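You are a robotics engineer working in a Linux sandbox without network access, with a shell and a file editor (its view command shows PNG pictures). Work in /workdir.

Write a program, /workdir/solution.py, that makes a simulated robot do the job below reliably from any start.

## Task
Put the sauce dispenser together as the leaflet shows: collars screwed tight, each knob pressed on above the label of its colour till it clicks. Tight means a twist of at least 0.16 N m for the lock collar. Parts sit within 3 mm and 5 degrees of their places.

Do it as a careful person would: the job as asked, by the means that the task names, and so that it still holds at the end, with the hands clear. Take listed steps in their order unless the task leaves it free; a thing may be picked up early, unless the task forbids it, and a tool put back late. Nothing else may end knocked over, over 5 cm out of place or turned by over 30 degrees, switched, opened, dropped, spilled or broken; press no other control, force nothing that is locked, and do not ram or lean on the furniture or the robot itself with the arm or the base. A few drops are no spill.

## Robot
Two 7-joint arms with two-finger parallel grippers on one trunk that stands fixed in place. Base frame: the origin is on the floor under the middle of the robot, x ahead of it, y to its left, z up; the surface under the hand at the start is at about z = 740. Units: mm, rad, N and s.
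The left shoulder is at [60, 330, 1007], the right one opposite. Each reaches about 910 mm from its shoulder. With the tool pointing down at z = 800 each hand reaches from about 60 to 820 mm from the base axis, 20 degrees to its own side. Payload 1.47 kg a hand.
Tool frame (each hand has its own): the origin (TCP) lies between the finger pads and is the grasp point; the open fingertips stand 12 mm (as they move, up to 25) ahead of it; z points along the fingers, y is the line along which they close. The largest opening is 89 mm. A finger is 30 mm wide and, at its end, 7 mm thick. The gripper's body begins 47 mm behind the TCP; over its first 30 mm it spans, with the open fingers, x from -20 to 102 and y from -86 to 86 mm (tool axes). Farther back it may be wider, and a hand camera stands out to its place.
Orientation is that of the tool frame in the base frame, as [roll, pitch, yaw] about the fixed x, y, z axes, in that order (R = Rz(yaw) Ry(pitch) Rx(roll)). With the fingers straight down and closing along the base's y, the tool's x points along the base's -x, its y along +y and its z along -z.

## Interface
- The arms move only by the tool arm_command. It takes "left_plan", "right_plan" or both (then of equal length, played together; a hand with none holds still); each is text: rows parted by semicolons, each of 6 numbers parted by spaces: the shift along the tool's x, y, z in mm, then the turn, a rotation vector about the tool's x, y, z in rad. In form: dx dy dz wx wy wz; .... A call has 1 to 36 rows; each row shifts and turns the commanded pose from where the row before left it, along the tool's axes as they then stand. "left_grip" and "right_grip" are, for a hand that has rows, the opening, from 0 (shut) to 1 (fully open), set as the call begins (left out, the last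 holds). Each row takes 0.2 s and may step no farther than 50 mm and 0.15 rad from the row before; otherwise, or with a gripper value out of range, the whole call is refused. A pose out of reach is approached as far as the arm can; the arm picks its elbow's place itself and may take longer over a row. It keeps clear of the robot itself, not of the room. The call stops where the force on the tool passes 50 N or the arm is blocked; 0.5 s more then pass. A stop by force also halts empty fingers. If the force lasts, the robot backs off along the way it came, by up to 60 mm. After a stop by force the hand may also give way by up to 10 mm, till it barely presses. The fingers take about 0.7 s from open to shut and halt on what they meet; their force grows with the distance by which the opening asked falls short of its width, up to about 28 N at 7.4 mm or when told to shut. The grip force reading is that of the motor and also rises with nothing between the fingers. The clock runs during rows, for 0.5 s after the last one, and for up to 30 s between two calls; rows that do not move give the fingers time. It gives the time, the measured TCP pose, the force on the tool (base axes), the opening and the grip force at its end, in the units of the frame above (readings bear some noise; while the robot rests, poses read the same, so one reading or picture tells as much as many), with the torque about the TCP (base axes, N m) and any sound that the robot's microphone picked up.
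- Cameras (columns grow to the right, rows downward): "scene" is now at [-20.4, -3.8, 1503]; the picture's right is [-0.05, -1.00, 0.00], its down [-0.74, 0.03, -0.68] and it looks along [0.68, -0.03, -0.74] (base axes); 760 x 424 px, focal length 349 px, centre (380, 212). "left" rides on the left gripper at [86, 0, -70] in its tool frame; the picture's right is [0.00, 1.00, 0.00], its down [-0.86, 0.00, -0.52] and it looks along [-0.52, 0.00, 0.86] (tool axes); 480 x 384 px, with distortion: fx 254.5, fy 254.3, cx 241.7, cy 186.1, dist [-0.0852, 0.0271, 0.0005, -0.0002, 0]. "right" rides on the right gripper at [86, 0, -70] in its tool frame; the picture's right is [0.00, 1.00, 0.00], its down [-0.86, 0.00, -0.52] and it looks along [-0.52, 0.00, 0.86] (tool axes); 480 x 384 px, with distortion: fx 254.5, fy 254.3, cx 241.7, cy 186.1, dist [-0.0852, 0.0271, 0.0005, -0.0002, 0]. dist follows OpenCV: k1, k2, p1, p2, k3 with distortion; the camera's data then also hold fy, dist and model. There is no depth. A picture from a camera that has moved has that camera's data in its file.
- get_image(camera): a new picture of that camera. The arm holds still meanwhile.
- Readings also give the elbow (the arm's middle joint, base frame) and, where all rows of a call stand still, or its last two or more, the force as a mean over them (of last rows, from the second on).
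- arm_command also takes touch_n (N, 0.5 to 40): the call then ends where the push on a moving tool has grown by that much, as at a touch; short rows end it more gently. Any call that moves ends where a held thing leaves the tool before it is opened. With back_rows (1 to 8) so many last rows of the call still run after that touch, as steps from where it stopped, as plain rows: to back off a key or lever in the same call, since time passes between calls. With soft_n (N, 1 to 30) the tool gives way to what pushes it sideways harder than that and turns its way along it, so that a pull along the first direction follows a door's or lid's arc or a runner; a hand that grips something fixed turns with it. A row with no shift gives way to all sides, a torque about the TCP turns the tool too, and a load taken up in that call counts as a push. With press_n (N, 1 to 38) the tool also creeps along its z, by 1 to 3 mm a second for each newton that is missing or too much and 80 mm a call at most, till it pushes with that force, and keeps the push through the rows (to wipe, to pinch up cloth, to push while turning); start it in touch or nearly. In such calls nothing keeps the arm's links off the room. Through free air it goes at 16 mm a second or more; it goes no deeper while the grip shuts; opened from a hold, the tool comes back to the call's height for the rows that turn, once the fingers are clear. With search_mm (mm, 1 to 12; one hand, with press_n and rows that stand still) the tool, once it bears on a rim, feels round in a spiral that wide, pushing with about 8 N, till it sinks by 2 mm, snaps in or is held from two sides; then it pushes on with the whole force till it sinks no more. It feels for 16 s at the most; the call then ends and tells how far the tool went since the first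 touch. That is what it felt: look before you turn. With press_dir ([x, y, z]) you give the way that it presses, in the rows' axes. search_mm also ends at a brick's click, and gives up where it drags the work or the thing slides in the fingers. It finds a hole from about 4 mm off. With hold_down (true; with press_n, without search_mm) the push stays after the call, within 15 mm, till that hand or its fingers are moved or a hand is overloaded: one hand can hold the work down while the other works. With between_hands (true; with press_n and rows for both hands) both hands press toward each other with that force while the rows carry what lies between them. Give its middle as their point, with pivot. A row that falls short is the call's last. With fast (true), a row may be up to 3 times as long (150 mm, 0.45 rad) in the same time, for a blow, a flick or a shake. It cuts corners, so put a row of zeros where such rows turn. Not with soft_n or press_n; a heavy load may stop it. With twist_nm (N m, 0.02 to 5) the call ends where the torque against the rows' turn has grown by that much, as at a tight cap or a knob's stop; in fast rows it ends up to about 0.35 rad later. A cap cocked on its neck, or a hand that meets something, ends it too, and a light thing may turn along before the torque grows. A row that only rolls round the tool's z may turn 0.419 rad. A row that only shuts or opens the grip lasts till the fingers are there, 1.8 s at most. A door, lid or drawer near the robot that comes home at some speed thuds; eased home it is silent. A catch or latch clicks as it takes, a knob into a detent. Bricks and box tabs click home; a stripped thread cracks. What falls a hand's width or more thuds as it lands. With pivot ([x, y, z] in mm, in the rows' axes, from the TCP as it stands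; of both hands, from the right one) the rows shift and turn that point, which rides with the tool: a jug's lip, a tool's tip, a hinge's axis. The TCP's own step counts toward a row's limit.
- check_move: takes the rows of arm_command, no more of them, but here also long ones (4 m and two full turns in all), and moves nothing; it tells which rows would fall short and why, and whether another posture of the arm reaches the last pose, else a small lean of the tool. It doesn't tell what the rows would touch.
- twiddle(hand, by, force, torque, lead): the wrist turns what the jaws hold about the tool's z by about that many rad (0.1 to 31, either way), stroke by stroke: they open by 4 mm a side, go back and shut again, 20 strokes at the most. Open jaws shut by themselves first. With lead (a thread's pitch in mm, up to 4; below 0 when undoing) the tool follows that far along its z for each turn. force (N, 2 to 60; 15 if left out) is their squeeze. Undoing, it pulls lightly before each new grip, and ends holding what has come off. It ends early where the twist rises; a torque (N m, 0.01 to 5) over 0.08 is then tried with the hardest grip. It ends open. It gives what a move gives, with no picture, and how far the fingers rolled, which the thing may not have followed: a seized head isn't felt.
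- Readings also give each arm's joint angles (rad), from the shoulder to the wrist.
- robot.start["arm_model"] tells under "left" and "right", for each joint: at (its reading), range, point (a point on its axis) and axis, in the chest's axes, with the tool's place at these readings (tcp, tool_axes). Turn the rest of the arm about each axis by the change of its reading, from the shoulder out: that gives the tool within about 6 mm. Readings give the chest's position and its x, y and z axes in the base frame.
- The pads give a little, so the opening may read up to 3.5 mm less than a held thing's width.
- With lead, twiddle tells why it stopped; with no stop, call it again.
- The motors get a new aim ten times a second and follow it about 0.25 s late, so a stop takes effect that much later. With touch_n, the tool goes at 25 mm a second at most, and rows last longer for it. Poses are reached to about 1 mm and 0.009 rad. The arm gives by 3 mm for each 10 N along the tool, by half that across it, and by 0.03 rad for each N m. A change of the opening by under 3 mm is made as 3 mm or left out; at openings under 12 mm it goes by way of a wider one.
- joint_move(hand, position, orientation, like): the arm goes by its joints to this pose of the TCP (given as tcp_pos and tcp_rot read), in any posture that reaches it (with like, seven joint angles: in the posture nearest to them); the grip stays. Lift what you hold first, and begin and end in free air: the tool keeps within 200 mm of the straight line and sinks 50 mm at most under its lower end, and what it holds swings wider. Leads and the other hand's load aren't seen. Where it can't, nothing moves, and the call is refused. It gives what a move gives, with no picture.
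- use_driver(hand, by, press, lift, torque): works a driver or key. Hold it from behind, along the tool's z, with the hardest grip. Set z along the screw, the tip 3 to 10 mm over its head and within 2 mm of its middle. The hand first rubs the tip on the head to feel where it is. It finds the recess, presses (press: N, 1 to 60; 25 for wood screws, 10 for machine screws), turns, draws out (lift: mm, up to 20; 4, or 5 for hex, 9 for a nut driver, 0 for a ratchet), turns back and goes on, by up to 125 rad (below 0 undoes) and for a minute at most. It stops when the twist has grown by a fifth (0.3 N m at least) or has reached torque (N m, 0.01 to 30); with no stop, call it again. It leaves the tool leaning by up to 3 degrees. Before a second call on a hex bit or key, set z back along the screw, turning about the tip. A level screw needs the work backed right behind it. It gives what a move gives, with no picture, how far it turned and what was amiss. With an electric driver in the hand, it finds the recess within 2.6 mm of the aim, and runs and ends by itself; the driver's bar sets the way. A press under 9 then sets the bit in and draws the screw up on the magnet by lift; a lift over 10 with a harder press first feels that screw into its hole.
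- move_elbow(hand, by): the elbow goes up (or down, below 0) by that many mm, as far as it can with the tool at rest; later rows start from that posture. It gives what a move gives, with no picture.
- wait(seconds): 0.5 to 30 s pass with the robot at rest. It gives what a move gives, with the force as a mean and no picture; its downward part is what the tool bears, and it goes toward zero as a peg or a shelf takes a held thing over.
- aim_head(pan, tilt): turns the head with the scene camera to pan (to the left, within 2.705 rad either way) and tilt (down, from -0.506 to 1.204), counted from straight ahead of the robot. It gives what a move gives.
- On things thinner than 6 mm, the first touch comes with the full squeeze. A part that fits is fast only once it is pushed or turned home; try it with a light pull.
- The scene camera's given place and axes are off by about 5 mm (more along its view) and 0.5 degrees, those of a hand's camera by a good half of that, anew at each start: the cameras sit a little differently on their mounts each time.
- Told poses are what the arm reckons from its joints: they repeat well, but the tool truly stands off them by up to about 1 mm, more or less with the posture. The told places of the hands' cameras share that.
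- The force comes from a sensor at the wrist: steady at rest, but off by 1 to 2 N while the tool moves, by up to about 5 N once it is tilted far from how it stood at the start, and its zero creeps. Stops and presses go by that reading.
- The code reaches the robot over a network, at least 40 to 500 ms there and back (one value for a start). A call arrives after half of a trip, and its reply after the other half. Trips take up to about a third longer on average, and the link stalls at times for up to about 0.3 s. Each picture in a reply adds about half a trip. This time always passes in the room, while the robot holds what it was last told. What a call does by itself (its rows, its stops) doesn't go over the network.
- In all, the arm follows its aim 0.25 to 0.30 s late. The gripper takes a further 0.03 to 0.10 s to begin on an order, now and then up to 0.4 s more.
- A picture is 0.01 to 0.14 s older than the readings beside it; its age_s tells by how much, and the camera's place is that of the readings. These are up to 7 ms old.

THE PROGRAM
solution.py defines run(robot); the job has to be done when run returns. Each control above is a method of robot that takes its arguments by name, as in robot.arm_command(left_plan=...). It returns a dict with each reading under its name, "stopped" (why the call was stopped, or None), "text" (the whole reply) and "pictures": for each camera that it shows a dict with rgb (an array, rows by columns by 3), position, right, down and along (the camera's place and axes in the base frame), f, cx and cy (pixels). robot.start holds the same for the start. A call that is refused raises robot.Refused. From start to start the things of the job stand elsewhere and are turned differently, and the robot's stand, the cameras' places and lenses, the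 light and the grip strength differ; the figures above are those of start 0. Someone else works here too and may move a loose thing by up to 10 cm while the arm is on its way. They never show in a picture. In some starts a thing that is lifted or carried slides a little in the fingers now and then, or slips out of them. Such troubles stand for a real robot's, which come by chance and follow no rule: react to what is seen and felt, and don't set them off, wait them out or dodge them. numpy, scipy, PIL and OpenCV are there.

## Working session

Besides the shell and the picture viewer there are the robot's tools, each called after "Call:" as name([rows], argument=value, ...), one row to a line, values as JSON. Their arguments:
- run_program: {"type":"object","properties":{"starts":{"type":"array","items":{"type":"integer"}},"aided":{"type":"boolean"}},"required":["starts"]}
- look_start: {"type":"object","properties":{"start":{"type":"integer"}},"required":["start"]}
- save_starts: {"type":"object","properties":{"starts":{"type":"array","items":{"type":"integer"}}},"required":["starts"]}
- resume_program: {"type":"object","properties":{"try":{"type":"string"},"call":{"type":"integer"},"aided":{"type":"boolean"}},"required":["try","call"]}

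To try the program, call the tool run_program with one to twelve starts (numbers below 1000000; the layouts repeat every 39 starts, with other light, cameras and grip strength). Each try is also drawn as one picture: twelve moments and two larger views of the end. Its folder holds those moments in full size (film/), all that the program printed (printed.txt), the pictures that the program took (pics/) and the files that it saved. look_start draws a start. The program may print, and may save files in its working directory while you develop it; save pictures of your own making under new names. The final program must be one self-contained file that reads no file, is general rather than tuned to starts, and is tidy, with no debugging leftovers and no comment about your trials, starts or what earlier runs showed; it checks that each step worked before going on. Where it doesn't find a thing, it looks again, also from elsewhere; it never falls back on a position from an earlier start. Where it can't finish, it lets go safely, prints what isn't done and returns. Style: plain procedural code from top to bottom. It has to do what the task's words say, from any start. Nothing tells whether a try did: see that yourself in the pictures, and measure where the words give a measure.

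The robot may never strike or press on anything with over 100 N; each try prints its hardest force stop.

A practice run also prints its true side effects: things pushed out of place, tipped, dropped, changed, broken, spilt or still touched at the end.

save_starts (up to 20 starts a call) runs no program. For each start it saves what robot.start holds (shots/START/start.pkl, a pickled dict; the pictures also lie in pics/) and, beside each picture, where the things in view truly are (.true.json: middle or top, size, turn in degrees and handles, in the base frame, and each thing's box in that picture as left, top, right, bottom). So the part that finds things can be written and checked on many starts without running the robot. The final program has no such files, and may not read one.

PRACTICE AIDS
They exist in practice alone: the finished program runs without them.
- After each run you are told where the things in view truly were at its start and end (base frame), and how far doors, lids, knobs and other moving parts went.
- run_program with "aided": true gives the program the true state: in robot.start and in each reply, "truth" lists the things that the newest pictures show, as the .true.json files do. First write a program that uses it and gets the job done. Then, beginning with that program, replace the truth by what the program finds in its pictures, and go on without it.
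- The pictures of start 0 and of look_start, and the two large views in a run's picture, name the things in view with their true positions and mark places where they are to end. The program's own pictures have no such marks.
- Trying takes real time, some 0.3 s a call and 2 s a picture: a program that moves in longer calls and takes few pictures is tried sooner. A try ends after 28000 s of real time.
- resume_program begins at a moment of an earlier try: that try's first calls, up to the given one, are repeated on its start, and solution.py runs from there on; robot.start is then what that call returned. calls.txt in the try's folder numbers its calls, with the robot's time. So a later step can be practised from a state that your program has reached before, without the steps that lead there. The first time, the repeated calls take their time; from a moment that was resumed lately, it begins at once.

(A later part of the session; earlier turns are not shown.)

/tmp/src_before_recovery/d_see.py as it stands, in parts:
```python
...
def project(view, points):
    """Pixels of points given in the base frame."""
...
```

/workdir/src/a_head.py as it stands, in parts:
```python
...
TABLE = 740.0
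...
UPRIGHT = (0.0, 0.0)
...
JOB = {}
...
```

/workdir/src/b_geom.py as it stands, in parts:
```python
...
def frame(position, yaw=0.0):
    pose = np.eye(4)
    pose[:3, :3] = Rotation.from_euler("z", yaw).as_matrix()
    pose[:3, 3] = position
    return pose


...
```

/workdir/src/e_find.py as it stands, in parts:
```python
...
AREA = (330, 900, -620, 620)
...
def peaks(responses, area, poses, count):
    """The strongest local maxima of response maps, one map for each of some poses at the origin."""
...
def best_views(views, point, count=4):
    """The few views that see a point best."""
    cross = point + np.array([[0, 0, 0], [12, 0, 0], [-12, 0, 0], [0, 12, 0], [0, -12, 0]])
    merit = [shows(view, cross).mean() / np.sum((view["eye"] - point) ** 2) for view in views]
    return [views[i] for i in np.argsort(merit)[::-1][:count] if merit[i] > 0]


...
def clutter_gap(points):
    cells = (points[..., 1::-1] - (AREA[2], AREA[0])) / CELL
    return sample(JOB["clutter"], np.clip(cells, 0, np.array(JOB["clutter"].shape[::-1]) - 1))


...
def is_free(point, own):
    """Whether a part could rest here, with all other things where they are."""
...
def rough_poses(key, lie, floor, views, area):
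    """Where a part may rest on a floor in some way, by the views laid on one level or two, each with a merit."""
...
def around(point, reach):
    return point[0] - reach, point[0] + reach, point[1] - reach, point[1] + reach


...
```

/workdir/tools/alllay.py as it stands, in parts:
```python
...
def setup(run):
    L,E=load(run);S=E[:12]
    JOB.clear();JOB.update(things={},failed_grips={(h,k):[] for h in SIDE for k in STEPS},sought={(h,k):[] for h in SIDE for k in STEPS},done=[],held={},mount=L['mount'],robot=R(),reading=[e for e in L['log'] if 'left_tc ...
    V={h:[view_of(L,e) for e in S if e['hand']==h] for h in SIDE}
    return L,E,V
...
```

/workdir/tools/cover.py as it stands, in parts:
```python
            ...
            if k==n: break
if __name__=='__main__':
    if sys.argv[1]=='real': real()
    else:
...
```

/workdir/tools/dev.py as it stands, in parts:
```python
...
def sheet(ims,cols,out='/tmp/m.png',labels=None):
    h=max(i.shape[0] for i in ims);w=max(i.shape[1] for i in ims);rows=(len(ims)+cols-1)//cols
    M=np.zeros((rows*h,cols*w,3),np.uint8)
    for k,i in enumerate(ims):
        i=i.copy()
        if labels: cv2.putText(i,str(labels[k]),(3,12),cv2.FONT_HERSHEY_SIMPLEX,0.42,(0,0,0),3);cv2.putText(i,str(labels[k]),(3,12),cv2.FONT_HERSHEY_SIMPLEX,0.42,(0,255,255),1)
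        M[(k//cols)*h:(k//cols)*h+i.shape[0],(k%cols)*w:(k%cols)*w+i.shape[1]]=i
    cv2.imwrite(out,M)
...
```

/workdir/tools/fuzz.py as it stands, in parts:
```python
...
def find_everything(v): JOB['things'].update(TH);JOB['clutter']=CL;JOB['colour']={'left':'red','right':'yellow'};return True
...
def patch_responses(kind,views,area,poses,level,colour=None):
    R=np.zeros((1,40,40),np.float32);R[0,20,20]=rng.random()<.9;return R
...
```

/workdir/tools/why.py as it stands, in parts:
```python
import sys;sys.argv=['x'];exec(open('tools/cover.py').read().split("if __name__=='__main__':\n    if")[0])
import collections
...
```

```bash
cd /workdir; grep -v "CHECK" runs/029_start118/log.txt | cut -c1-170 | sed -n 16,62p | grep -v "seated body\|  body q\|feel free"; echo; grep -A22 "DONE left barrel" runs/029_start127/log.txt | cut -c1-170
```

```text
  98.0 #51 DONE left lid
 107.6 #57 GRASP right ('right', 'lid') [616.27, -327.47, 794.62, -0.0, 0.0, -0.0] tw -0.00 open 29 cost 0
 112.4 #60   loose lid q 0.83 [676.4, -327.9, 776.5] err [1.4, 0.1, -0.5] yaw -0.1 tilt 0.0/0
 126.5 #65 DROP right lid 0.91 [484.7, -64.8, 921.6]
 129.2 #67 TROUBLE in ('insert', 'right', 'lid') the lid slipped out of the fingers
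 137.4 #72   seen lid 1 q 0.49 [480.6, -64.5, 829.9] err [1.1, -5.1, 4.9] yaw 0.5 tilt 2.1/3
 140.2 #75   seen lid 2 q 0.44 [483.4, -64.2, 823.2] err [4.0, -5.2, -1.6] yaw -0.4 tilt 2.8/3
 140.2 #75   seated lid q 0.34 [483.2, -65.1, 820.6] err [2.7, -5.0, -4.9] yaw 0.9 tilt 0.1/3
 140.2 #75   check_seat right lid True
 140.2 #75 DONE right lid
 140.2 #76 GRASP right ('right', 'barrel') [709.81, -214.91, 859.81, 0.72, -0.0, 0.0] tw 0.54 open 50 cost 1
 144.5 #79   loose barrel q 0.58 [709.8, -215.3, 798.9] err [-0.2, -0.3, -0.1] yaw 0.2 tilt 0.0/0
 156.9 #86   held barrel q 0.32 err [-1.5, 0.7, -0.9] yaw -0.7 tilt 0.3/0
 156.9 #86   seated lid q 0.42 [483.2, -64.6, 821.6] err [2.8, -4.4, -3.9] yaw 0.6 tilt 0.2/3
 163.4 #90   feel touched foot [483.1, -65.3, 834.6] F [-0.4, -0.2, 0.2] T [0.04, -0.07, 0.01] w 32.8
 164.8 #92   held barrel q 0.49 err [-2.1, 0.6, -1.6] yaw -0.2 tilt 0.4/0
 164.8 #92   seated lid q 0.45 [483.3, -64.4, 822.2] err [3.0, -4.3, -3.3] yaw 0.3 tilt 0.4/3
 172.1 #97   feel touched foot [483.9, -63.9, 833.7] F [-0.3, -0.3, 0.7] T [0.04, -0.07, 0.0] w 32.8
 173.4 #99   held barrel q 0.48 err [-2.4, 0.7, -1.7] yaw -0.7 tilt 0.1/0
 173.4 #99   seated lid q 0.47 [483.4, -64.2, 822.6] err [3.3, -4.1, -2.8] yaw -0.1 tilt 0.6/3
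 178.3 #102   feel touched foot [483.7, -63.9, 833.3] F [-0.2, -0.1, 0.2] T [0.05, -0.05, 0.0] w 32.8
 179.6 #104   held barrel q 0.45 err [-2.6, 0.7, -1.4] yaw -0.4 tilt 0.1/0
 179.6 #104   seated lid q 0.48 [483.4, -64.1, 822.9] err [3.4, -4.2, -2.4] yaw 0.1 tilt 0.9/3
 184.6 #107   feel touched foot [482.3, -64.2, 833.6] F [-0.2, -0.7, 0.5] T [0.12, -0.1, 0.01] w 32.8
 185.9 #109   held barrel q 0.47 err [-2.0, 1.1, -0.8] yaw -1.0 tilt 0.4/1
 185.9 #109   seated lid q 0.49 [483.3, -64.0, 823.0] err [3.3, -4.2, -2.2] yaw -0.1 tilt 1.1/3
 193.1 #114   feel touched foot [485.3, -64.1, 834.0] F [0.1, -0.7, 0.4] T [0.14, -0.01, 0.0] w 32.8
 194.4 #116   held barrel q 0.44 err [-2.7, 0.5, -2.1] yaw -1.0 tilt 0.6/0
 194.4 #116   seated lid q 0.54 [482.3, -62.7, 823.0] err [2.5, -3.0, -2.2] yaw -0.1 tilt 1.4/3
 198.6 #118   feel touched foot [483.4, -62.9, 832.9] F [0.2, -0.5, 0.5] T [0.08, -0.03, 0.01] w 32.8
 199.9 #120   held barrel q 0.47 err [-2.9, 0.9, -2.0] yaw -0.9 tilt 0.2/0
 199.9 #120   seated lid q 0.55 [482.2, -62.6, 823.1] err [2.5, -3.0, -2.1] yaw -0.1 tilt 1.6/3
 204.1 #122   feel touched foot [481.8, -62.5, 833.5] F [-0.2, -0.7, 0.4] T [0.11, -0.09, 0.0] w 32.8
 205.4 #124   held barrel q 0.47 err [-2.2, 0.5, -1.7] yaw -0.6 tilt 0.3/0
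 205.4 #124   seated lid q 0.55 [482.3, -62.7, 823.1] err [2.6, -3.2, -2.0] yaw -0.2 tilt 1.7/3
 211.5 #128   feel touched foot [483.4, -64.3, 833.6] F [-0.1, -0.5, 0.4] T [0.07, -0.06, 0.0] w 32.8
 212.8 #130   held barrel q 0.44 err [-2.3, 0.8, -1.0] yaw -0.0 tilt 0.2/0
 212.8 #130   seated lid q 0.56 [482.2, -62.7, 823.2] err [2.6, -3.2, -1.9] yaw -0.2 tilt 1.9/3
 216.8 #132   feel touched foot [481.5, -61.8, 833.6] F [-0.1, -0.8, 0.3] T [0.12, -0.07, 0.0] w 32.8
 218.1 #134   held barrel q 0.48 err [-2.2, 0.8, -1.0] yaw -0.2 tilt 0.2/0
 218.1 #134   seated lid q 0.55 [482.2, -62.7, 823.2] err [2.7, -3.3, -1.8] yaw -0.2 tilt 2.0/3
 225.6 #139   feel touched foot [480.3, -63.0, 833.6] F [0.0, -0.8, 0.6] T [0.1, -0.02, 0.0] w 32.8
 226.9 #141   held barrel q 0.46 err [-2.3, 0.7, -1.5] yaw 0.1 tilt 0.5/1
 226.9 #141   seated lid q 0.55 [482.2, -62.6, 823.3] err [2.7, -3.3, -1.8] yaw -0.2 tilt 2.1/3

 357.1 #202 DONE left barrel
 357.1 #203 GRASP left ('left', 'ball') [563.71, 93.82, 772.95, -0.08, 0.0, 0.0] tw 0.36 open 33 cost 1
 363.3 #206   loose ball q 0.53 [570.5, 94.0, 754.0] err [30.5, -129.0, 2.0] yaw 0.0 tilt 0.0/57
 367.6 #208   feel free z 772.9 F [0.4, 0.0, 0.1] T [-0.02, 0.07, 0.01] w 33.2
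 372.0 #211 TROUBLE in ('pick_up',) the jaws did not close on the ball
 415.2 #236   loose ball q 0.69 [564.9, 93.9, 754.1] err [24.9, -129.1, 2.1] yaw 0.0 tilt 0.0/57
 415.2 #236   inspect ('left', 'ball') [563.7, 93.8, 754.0] True
 415.2 #236 SEARCHED ('left', 'ball') True [564.9, 93.9, 754.1] err [24.9, -129.1, 2.1] yaw 0.0 tilt 0.0/57
 415.2 #237 GRASP left ('left', 'ball') [565.02, 97.31, 772.75, 1.54, -0.2, 0.01] tw 1.97 open 33 cost 23
 428.1 #240   loose ball q 0.69 none
 434.5 #243   loose ball q 0.68 [564.7, 94.4, 754.3] err [24.7, -128.6, 2.3] yaw 0.0 tilt 0.0/57
 444.7 #247   feel free z 772.7 F [0.6, 0.0, 0.2] T [-0.03, 0.11, -0.04] w 33.2
 449.4 #250 TROUBLE in ('pick_up',) the jaws did not close on the ball
 501.7 #277 POSTURE left True [0.22, 0.2, -0.55, 1.57, 0.1, 1.41, -0.34]
 507.4 #280   loose ball q 0.09 none
 507.4 #280   inspect ('left', 'ball') [590.0, -174.0, 840.0] False
 510.8 #283   inspect ('left', 'ball') [578.0, -304.0, 752.0] False
 522.7 #288   inspect ('left', 'ball') [716.0, -248.0, 748.0] False
 561.1 #307   inspect ('left', 'ball') [772.0, 570.0, 748.0] False
 568.2 #310   loose ball q 0.12 none
 568.2 #310   inspect ('left', 'ball') [592.0, -46.0, 840.0] False
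 571.6 #313   loose ball q 0.65 [564.9, 93.6, 754.1] err [24.9, -129.4, 2.1] yaw 0.0 tilt 0.0/58
 571.6 #313   inspect ('left', 'ball') [563.7, 93.8, 754.0] True
```

```bash
cd /workdir; grep -v "CHECK" runs/029_start123/log.txt | cut -c1-170 | grep -A32 "DROP left collar" | grep -v "seated body\|  body q"; cat > /tmp/a.py <<'EOF'
import sys;sys.argv=['x'];exec(open('tools/cover.py').read().split("if __name__=='__main__':\n    if")[0])
L,E,V=setup('029_start127');JOB['sought']={}
find_everything(V);key=('left','ball');c=np.array([540,223,752.])
r=rough_poses(key,UPRIGHT,TABLE+2,V['left'],AREA)
print([(np.round(p[:2,3]),round(m,2)) for p,m in r[:8]])
poses=[frame((0,0,TABLE+2))];print([(np.round(p[:2,3]),round(m,2)) for p,m in peaks(patch_responses('ball',V['left'],around(c,60),poses,TABLE+10),around(c,60),poses,4)])
print('clutter',clutter_gap(c[None]),is_free(c,key))
ims=[]
for v in best_views(V['left'],c):
    u=project(v,c).astype(int);im=np.pad(v['rgb'][:,:,::-1],((70,70),(70,70),(0,0)))[u[1]:u[1]+140,u[0]:u[0]+140];ims.append(cv2.resize(im,None,fx=3,fy=3))
sheet(ims,4)
EOF
python3 /tmp/a.py | cut -c1-900
```

```text
 697.0 #446 DROP left collar 0.03 [487.2, 246.4, 787.7]
 699.1 #448 TROUBLE in ('insert', 'left', 'collar') the collar slipped out of the fingers
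 736.0 #473   loose collar q 0.53 [482.7, 291.6, 745.7] err [-2.3, 2.6, -11.3] yaw 0.0 tilt 11.1/151
 736.0 #473   inspect ('left', 'collar') [484.2, 288.9, 754.5] True
 736.0 #473 SEARCHED ('left', 'collar') True [482.7, 291.6, 745.7] err [-2.3, 2.6, -11.3] yaw 0.0 tilt 11.1/151
 737.9 #476   loose collar q 0.51 [482.8, 291.6, 745.7] err [-2.2, 2.6, -11.3] yaw 0.0 tilt 11.1/151
 737.9 #477 GRASP left ('left', 'collar') [484.86, 292.92, 767.97, -0.8, -0.1, 0.05] tw -0.72 open 60 cost 26
 745.2 #481   feel free z 768.8 F [-0.3, 0.2, -0.7] T [-0.03, -0.04, 0.01] w 60.9
 752.7 #486   held collar q 0.15 err [-2.8, 4.0, -8.9] yaw 0.0 tilt 0.4/157
 752.7 #486   seated plunger q 0.72 [508.4, 24.8, 827.2] err [0.3, 0.4, 0.7] yaw 0.0 tilt 0.5/0
 759.3 #491   feel free foot [508.4, 23.9, 915.6] F [-0.5, 0.6, -0.6] T [-0.08, -0.07, 0.01] w 45.6
 760.6 #492   feel touched foot [509.2, 23.6, 913.2] F [-0.5, 0.4, -0.7] T [-0.06, -0.09, 0.01] w 45.6
 760.6 #493   held collar q 0.23 err [-2.8, 4.7, -9.3] yaw 0.0 tilt 0.6/150
 760.6 #493   seated barrel q 0.68 [507.3, 24.5, 756.7] err [-0.5, 0.4, -0.3] yaw -0.6 tilt 0.3/0
 769.8 #498   feel touched foot [507.9, 24.3, 873.5] F [0.4, 1.5, -0.1] T [-0.05, -0.08, -0.01] w 41.7
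 769.8 #499 STOP stopped in row 2 (left hand): it sank and bears again, or is held from two sides; the commanded pose is now the measured one
 769.8 #499 SPIRAL t: 773.8
left_tcp_pos: [509.9, 27.4, 883.2]
left_tcp_rot: [-3.132, -0.206, 0.853]
left_wrist_force: [-0.5, 0.5, 0.6]
left_mean force: [-0.55, 0.92, 4.07]
left_torque: [-0.06, -0.02, 0.0]
left_width: 41.7
left_grasp_force: 26.9
left_joint angles: [1.456, 0.483, -0.899, 1.881, 0.208, 0.942, 1.353]
lef
 896.8 #547 TROUBLE in ('screw_collar', 'left') the collar does not come tight
 907.5 #552   seen collar 1 q 0.63 [506.6, 24.8, 867.3] err [0.6, -0.2, 0.8] yaw 0.0 tilt 0.2/180
 909.0 #555   seen collar 2 q 0.62 [506.5, 24.9, 867.7] err [0.4, -0.1, 1.2] yaw 0.0 tilt 0.6/180
 909.0 #555   seated plunger q 0.96 [508.1, 25.1, 827.3] err [0.5, 0.3, 0.8] yaw 0.0 tilt 0.7/0
 909.0 #555   check_seat left collar True
1052.8 #604 TROUBLE in ('screw_collar', 'left') the collar does not come tight
1063.4 #609   seen collar 1 q 0.64 [506.9, 25.0, 867.8] err [0.8, 0.0, 1.3] yaw 0.0 tilt 0.2/180
[(array([538., 224.]), 0.47), (array([564.,  94.]), 0.38), (array([ 466., -150.]), 0.25), (array([734.,  20.]), 0.23), (array([772., 570.]), 0.22)]
[(array([538., 223.]), 0.47), (array([586., 197.]), 0.15), (array([598., 181.]), 0.14), (array([492., 181.]), 0.14)]
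clutter [107.05] True
```

View /tmp/m.png

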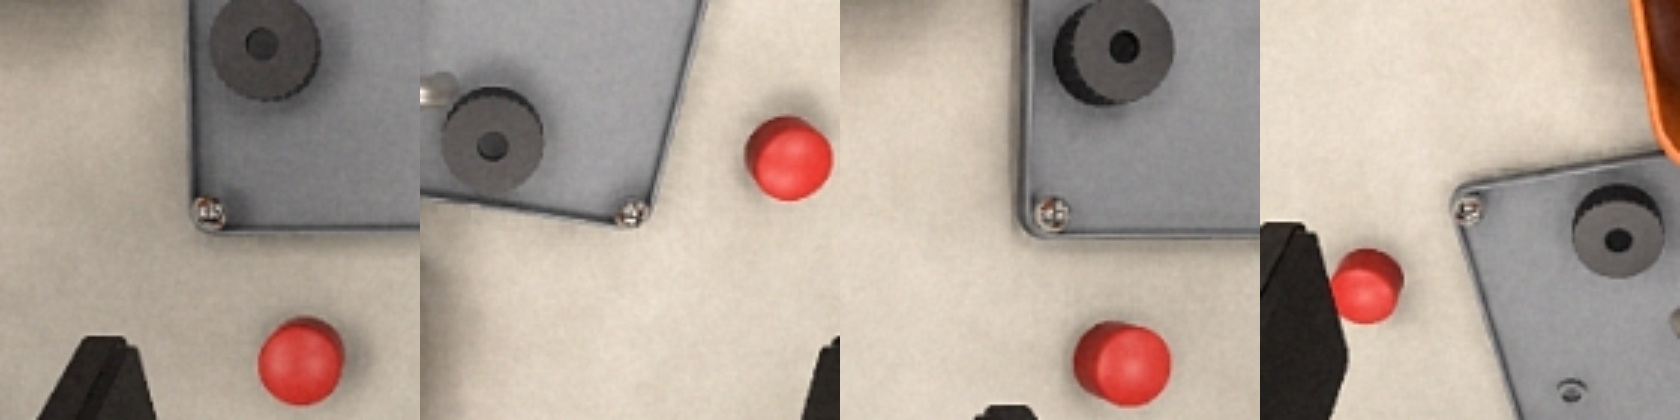

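```bash
cd /workdir; wc -l src/*; cat src/a_head.py src/b_geom.py src/c_models.py
```

```text
   61 src/a_head.py
   79 src/b_geom.py
  110 src/c_models.py
  140 src/d_see.py
  429 src/e_find.py
  311 src/f_move.py
  867 src/g_task.py
 1997 total
"""Assemble the two-well sauce dispenser as its leaflet shows.

Each arm builds the pump whose knob lies on its side. Parts are found and measured by matching the outlines of
simple solid models to the hand cameras' pictures. Units are mm, rad and N; poses are 4 x 4 matrices.
"""
import cv2
import numpy as np
from scipy.spatial.transform import Rotation

SIDE = {"left": 1, "right": -1}
OTHER = {"left": "right", "right": "left"}
TABLE = 740.0
STEPS = ("lid", "barrel", "ball", "spring", "plunger", "collar", "knob")

# width: the opening that the jaws read on the part. tips: heights over its foot at which the fingertips may be.
# seat: the height of its foot over the table when it is in place. rest: that height when the hand lets go of it.
PARTS = {
    "lid": {"width": 11.9, "height": 65, "tips": (26,), "seat": 80, "rest": 80},
    "barrel": {"width": 32.8, "height": 110, "tips": (90, 93), "seat": 17, "rest": 17},
    "ball": {"width": 15.9, "height": 16, "tips": (2, 4, 5.5), "seat": 25, "rest": 129},
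    "spring": {"width": 23.8, "height": 40, "tips": (22, 26), "seat": 47, "rest": 109},
    "plunger": {"width": 11.9, "height": 95, "tips": (62, 68), "seat": 87, "rest": 87},
    "collar": {"width": 43.5, "height": 17, "tips": (2, 5, 7.5), "seat": 115, "rest": 121},
    "knob": {"width": 35.6, "height": 23, "tips": (3, 6, 8), "seat": 172, "rest": 174},
}

# The narrow places that each part passes on its way down: the thing that it meets there, how high the part's foot
# then is over that thing's foot, the play to each side, and the step by which a part that sticks there is turned.
GATES = {
    "lid": [("body", 88, 1.2, 0.006)],
    "barrel": [("lid", 12, 0.8, 0), ("lid", -51, 1.0, 0.035)],
    "ball": [("barrel", 110, 5, 0)],
    "spring": [("barrel", 110, 1.2, 0)],
    "plunger": [("barrel", 110, 0.8, 0)],
    "collar": [("plunger", 95, 1.2, 0), ("barrel", 110, 0.7, 0)],
    "knob": [("plunger", 95, 0.9, 0)],
}

# The collar's thread: how far it leads for each radian, and by how much it turns till it is tight.
THREAD_LEAD = 3.0 / (2 * np.pi)
THREAD_TURN = 4 * np.pi

# The ways in which a part may rest: how far it is tipped, and how high its foot then is over the floor.
UPRIGHT = (0.0, 0.0)
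ON_SIDE = {"barrel": (1.524, 16.8), "spring": (np.pi / 2, 12), "plunger": (1.657, 13.8),
           "collar": (np.pi / 2, 22.1), "knob": (1.7, 17.7)}
UPSIDE_DOWN = {"collar": (np.pi, 17), "knob": (np.pi, 22)}
# How far a part that leans on something may be tipped, and how it is turned about its own axis.
LEANS = {"lid": [(tilt, spin) for tilt in (0.35, 0.6, 0.85, 1.1) for spin in (0, np.pi / 2)],
         "barrel": [(tilt, 0) for tilt in (0.55, 0.8, 1.05, 1.3, 1.85, 2.1)],
         "plunger": [(tilt, 0) for tilt in (0.55, 0.8, 1.05, 1.3, 1.9, 2.15, 2.4)]}
# Where along its axis a fallen part may be gripped.
FALLEN_GRIPS = {"barrel": (55, 44, 98, 22), "spring": (22, 28), "plunger": (48, 62, 34, 78),
                "collar": (8.5,), "knob": (9.5,)}

# What is known at the moment: the robot, its last reading, the cameras' mounts and where the things are.
JOB = {}


class Trouble(Exception):
    """A step did not go as planned."""


# ---------------------------------------------------------------- geometry

def frame(position, yaw=0.0):
    pose = np.eye(4)
    pose[:3, :3] = Rotation.from_euler("z", yaw).as_matrix()
    pose[:3, 3] = position
    return pose


def motion(step):
    """The pose of a shift (first three numbers) and a rotation vector (last three)."""
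    pose = np.eye(4)
    pose[:3, :3] = Rotation.from_rotvec(step[3:]).as_matrix()
    pose[:3, 3] = step[:3]
    return pose


def step_between(a, b):
    change = np.linalg.inv(a) @ b
    return np.r_[change[:3, 3], Rotation.from_matrix(change[:3, :3]).as_rotvec()]


def place(pose, points):
    return np.asarray(points, float) @ pose[:3, :3].T + pose[:3, 3]


def unit(vectors):
    return vectors / (np.linalg.norm(vectors, axis=-1, keepdims=True) + 1e-9)


def yaw_of(pose):
    return np.arctan2(pose[1, 0], pose[0, 0])


def tilt_of(pose):
    return np.arccos(np.clip(pose[2, 2], -1, 1))


def is_standing(pose):
    return tilt_of(pose) < 0.12


def is_lying(pose):
    return abs(pose[2, 2]) < 0.5


def raised(pose, by):
    return frame((0, 0, by)) @ pose


def at_height(pose, z):
    return raised(pose, z - pose[2, 3])


def wrap(angle, period=2 * np.pi):
    return (angle + period / 2) % period - period / 2


def distance_to(solids, points):
    """Signed distance to the nearest of some cylinders (r, z0, z1) and boxes (x0, x1, y0, y1, z0, z1)."""
    x, y, z = np.moveaxis(points, -1, 0)
    nearest = np.full(x.shape, 1e3)
    for solid in solids:
        if len(solid) == 3:
            gaps = [np.hypot(x, y) - solid[0]]
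        else:
            gaps = [np.maximum(solid[0] - x, x - solid[1]), np.maximum(solid[2] - y, y - solid[3])]
        gaps = np.array(gaps + [np.maximum(solid[-2] - z, z - solid[-1])])
        outside = np.sqrt((np.maximum(gaps, 0) ** 2).sum(0))
        nearest = np.minimum(nearest, outside + np.minimum(gaps.max(0), 0))
    return nearest


def box_points(box, spacing=1e3):
    """Points all over a box; with no spacing, its corners."""
    axes = [np.linspace(a, b, 1 + int(np.ceil(abs(b - a) / spacing))) for a, b in np.reshape(box, (3, 2))]
    return np.stack(np.meshgrid(*axes), -1).reshape(-1, 3)


# ---------------------------------------------------------------- models
# An edge is a list of rows: point, tangent, thickness. With a thickness it is the middle line of a round rod of
# that radius, and shows as the two sides of the rod. Every part has its origin under its foot and z up.

def ring(radius, z, thickness=0.0, spacing=1.5):
    a = np.linspace(0, 2 * np.pi, max(16, int(2 * np.pi * radius / spacing)), endpoint=False)
    flat = np.zeros_like(a)
    return np.c_[radius * np.cos(a), radius * np.sin(a), flat + z, -np.sin(a), np.cos(a), flat, flat + thickness]


def line(a, b, thickness=0.0, spacing=2.0):
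    a, b = np.array(a, float), np.array(b, float)
    count = max(2, int(np.linalg.norm(b - a) / spacing))
    points = a + (b - a) * ((np.arange(count) + 0.5) / count)[:, None]
    return np.c_[points, np.tile(np.r_[unit(b - a), thickness], (count, 1))]


def rectangle(x0, x1, y0, y1, z, corner=1.0, thickness=0.0, spacing=2.0):
    sides = [line((x0 + corner, y, z), (x1 - corner, y, z), thickness, spacing) for y in (y0, y1)]
    ends = [line((x, y0 + corner, z), (x, y1 - corner, z), thickness, spacing) for x in (x0, x1)]
    return np.vstack(sides + ends)


def rod(radius, z0, z1, spacing=2.0):
    return line((0, 0, z0), (0, 0, z1), radius, spacing)


def model(edges, solids):
    return {"edges": np.vstack(edges), "solids": solids}


MODELS = {
    "body": model([rectangle(3.1, 118.4, -67.7, 67.7, 86.2, 12, 1.5, 4),
                   rectangle(-118.4, -3.1, -67.7, 67.7, 86.2, 12, 1.5, 4)], [(-120, 120, -70, 70, 0, 84)]),
    "tray": model([rectangle(-109.4, 109.4, -139.4, 139.4, 8.5, 14, 0, 5)], []),
    "lid": model([rectangle(-58, 58, -70, 70, 12, 3, 0, 3), ring(17, 12),
                  rectangle(21.5, 25.5, -20, 20, 24), rectangle(-25.5, -21.5, -20, 20, 24),
                  line((0, -52, 15), (0, -52, 46), 5.8)],
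                 [(-58, 58, -70, 70, 0, 12), (21.5, 25.5, -20, 20, 12, 24), (-25.5, -21.5, -20, 20, 12, 24)]),
    "barrel": model([ring(16.8, 110), ring(13.5, 110), rod(16.75, 84, 108), rod(16.75, 2, 72), ring(16.75, 0),
                     rectangle(-20.3, 20.3, -20.3, 20.3, 82, spacing=1), rectangle(-20.3, 20.3, -20.3, 20.3, 75)],
                    [(16.6, 0, 110), (-20.3, 20.3, -20.3, 20.3, 75, 82)]),
    "ball": model([ring(0, 8, 7.8)], []),
    "spring": model([ring(10.9, 38.5, 1.1), ring(10.9, 1.5, 1.1), rod(12, 2, 38)], [(10, 0, 38)]),
    "plunger": model([ring(12.75, 0), ring(12.75, 13), rod(12.75, 0, 13), rod(5.95, 14, 92), ring(4.85, 95, spacing=1)],
                     [(12.75, 0, 13), (5.9, 13, 92)]),
    "collar": model([ring(22.1, 0.3), ring(22.1, 17), rod(22.1, 0, 17), ring(6.9, 17)], [(22.1, 0.3, 17)]),
    "knob": model([ring(17.8, 0), rod(17.8, 0, 17), ring(15.8, 17.3, 1.9)], [(17.8, 0, 17.3), (15.5, 17, 21)]),
    "spout": model([line((0, -52, 12), (0, -52, 48), 5.5), line((0, -62, 58.5), (0, -86, 58.5), 5.5),
                    line((0, -62, 58.5), (0, -86, 58.5), 3.4)], []),
    "coils": model([ring(10.9, z, 1.0) for z in np.linspace(1.5, 38.5, 9)] + [rod(12, 2, 38)], [(9, 0, 40)]),
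    "mouth": model([ring(16.8, 110), ring(13.5, 110)], []),
    "stem": model([rod(5.95, 48, 92), ring(4.85, 95, spacing=1)], [(5.9, 13, 92)]),
}

# What shows only when a part lies upside down.
UNDERSIDES = {"collar": model([ring(17.2, 0.3)], []), "knob": model([ring(6.2, 0)], [])}

# What the hand has to keep clear of, where that is more than the model's solids.
HULLS = {
    "body": [(-121, 121, -71, 71, 0, 88)],
    "tray": [(-110, -105, -140, 140, 0, 9), (105, 110, -140, 140, 0, 9),
             (-110, 110, -140, -135, 0, 9), (-110, 110, 135, 140, 0, 9)],
    "lid": MODELS["lid"]["solids"] + [(-6, 6, -98, -46, 0, 65)],
    "barrel": [(17, 0, 110), (-20, 20, -20, 20, 0, 82)],
    "ball": [(8, 0, 16)],
    "spring": [(12, 0, 40)],
    "knob": [(18, 0, 23)],
}
TRAY_FLOOR = 4.0
# The holder rings on a tray: how far inward and how far ahead of its middle, radius and height.
HOLDERS = {"barrel": (71, 90, 21, 26), "plunger": (71, 15, 17, 14), "ball": (30, -105, 8, 8)}


def fingertip(width):
    """How far the fingertips stand ahead of the TCP at an opening."""
    return np.sqrt(55 ** 2 - (width / 2 - 9) ** 2) - 30.04


def hand_boxes(width):
    """The gripper as boxes in the tool frame: first the fingers, then links, body, camera and wrist."""
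    half, tip = width / 2, fingertip(width)
    elbow_y, elbow_z = np.interp(width, (0, 26, 53, 89), (52, 66, 76, 89)), tip - 59 - 0.15 * width
    finger = [(-16, 16, half, half + 7, tip - 43, tip), (-8, 8, half + 7, half + 13, tip - 45, tip - 10)]
    links = [(-15, 15, half + 6, half + 24, tip - 65, tip - 36), (-9, 9, half + 20, elbow_y, -75, elbow_z + 6)]
    mirrored = [(x0, x1, -y1, -y0, z0, z1) for x0, x1, y0, y1, z0, z1 in finger + links]
    rest = [(-24, 24, -55, 55, -80, -47), (-40, 40, -52, 52, -170, -80), (40, 113, -18, 18, -105, -62),
            (-65, 65, -65, 65, -310, -170)]
    return finger + mirrored[:2] + links + mirrored[2:] + rest


def hand_points(width):
    boxes = hand_boxes(width)
    return np.vstack([box_points(box, spacing) for box, spacing in zip(boxes, [7] * 4 + [15] * 7 + [35])])


FINGER_EDGES = [((14.3, 2.5, -0.6), (14.3, 6.0, -0.6)), ((11, 0.2, -2.2), (-11, 0.2, -2.2)),
                ((-14.2, 0.2, -5), (-14.2, 0.2, -34)), ((16.1, 7.1, -3), (16.1, 7.1, -9)),
                ((8.1, 14.1, -14), (8.1, 14.1, -29)), ((-15.2, 3.5, -41), (-15.2, 6, -41))]


def finger_model(width):
    edges = []
    for side in (1, -1):
        for ends in FINGER_EDGES:
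            a, b = (np.array(ends) + (0, width / 2, fingertip(width))) * (1, side, 1)
            edges.append(line(a, b, spacing=1.0))
    return model(edges, [])
```

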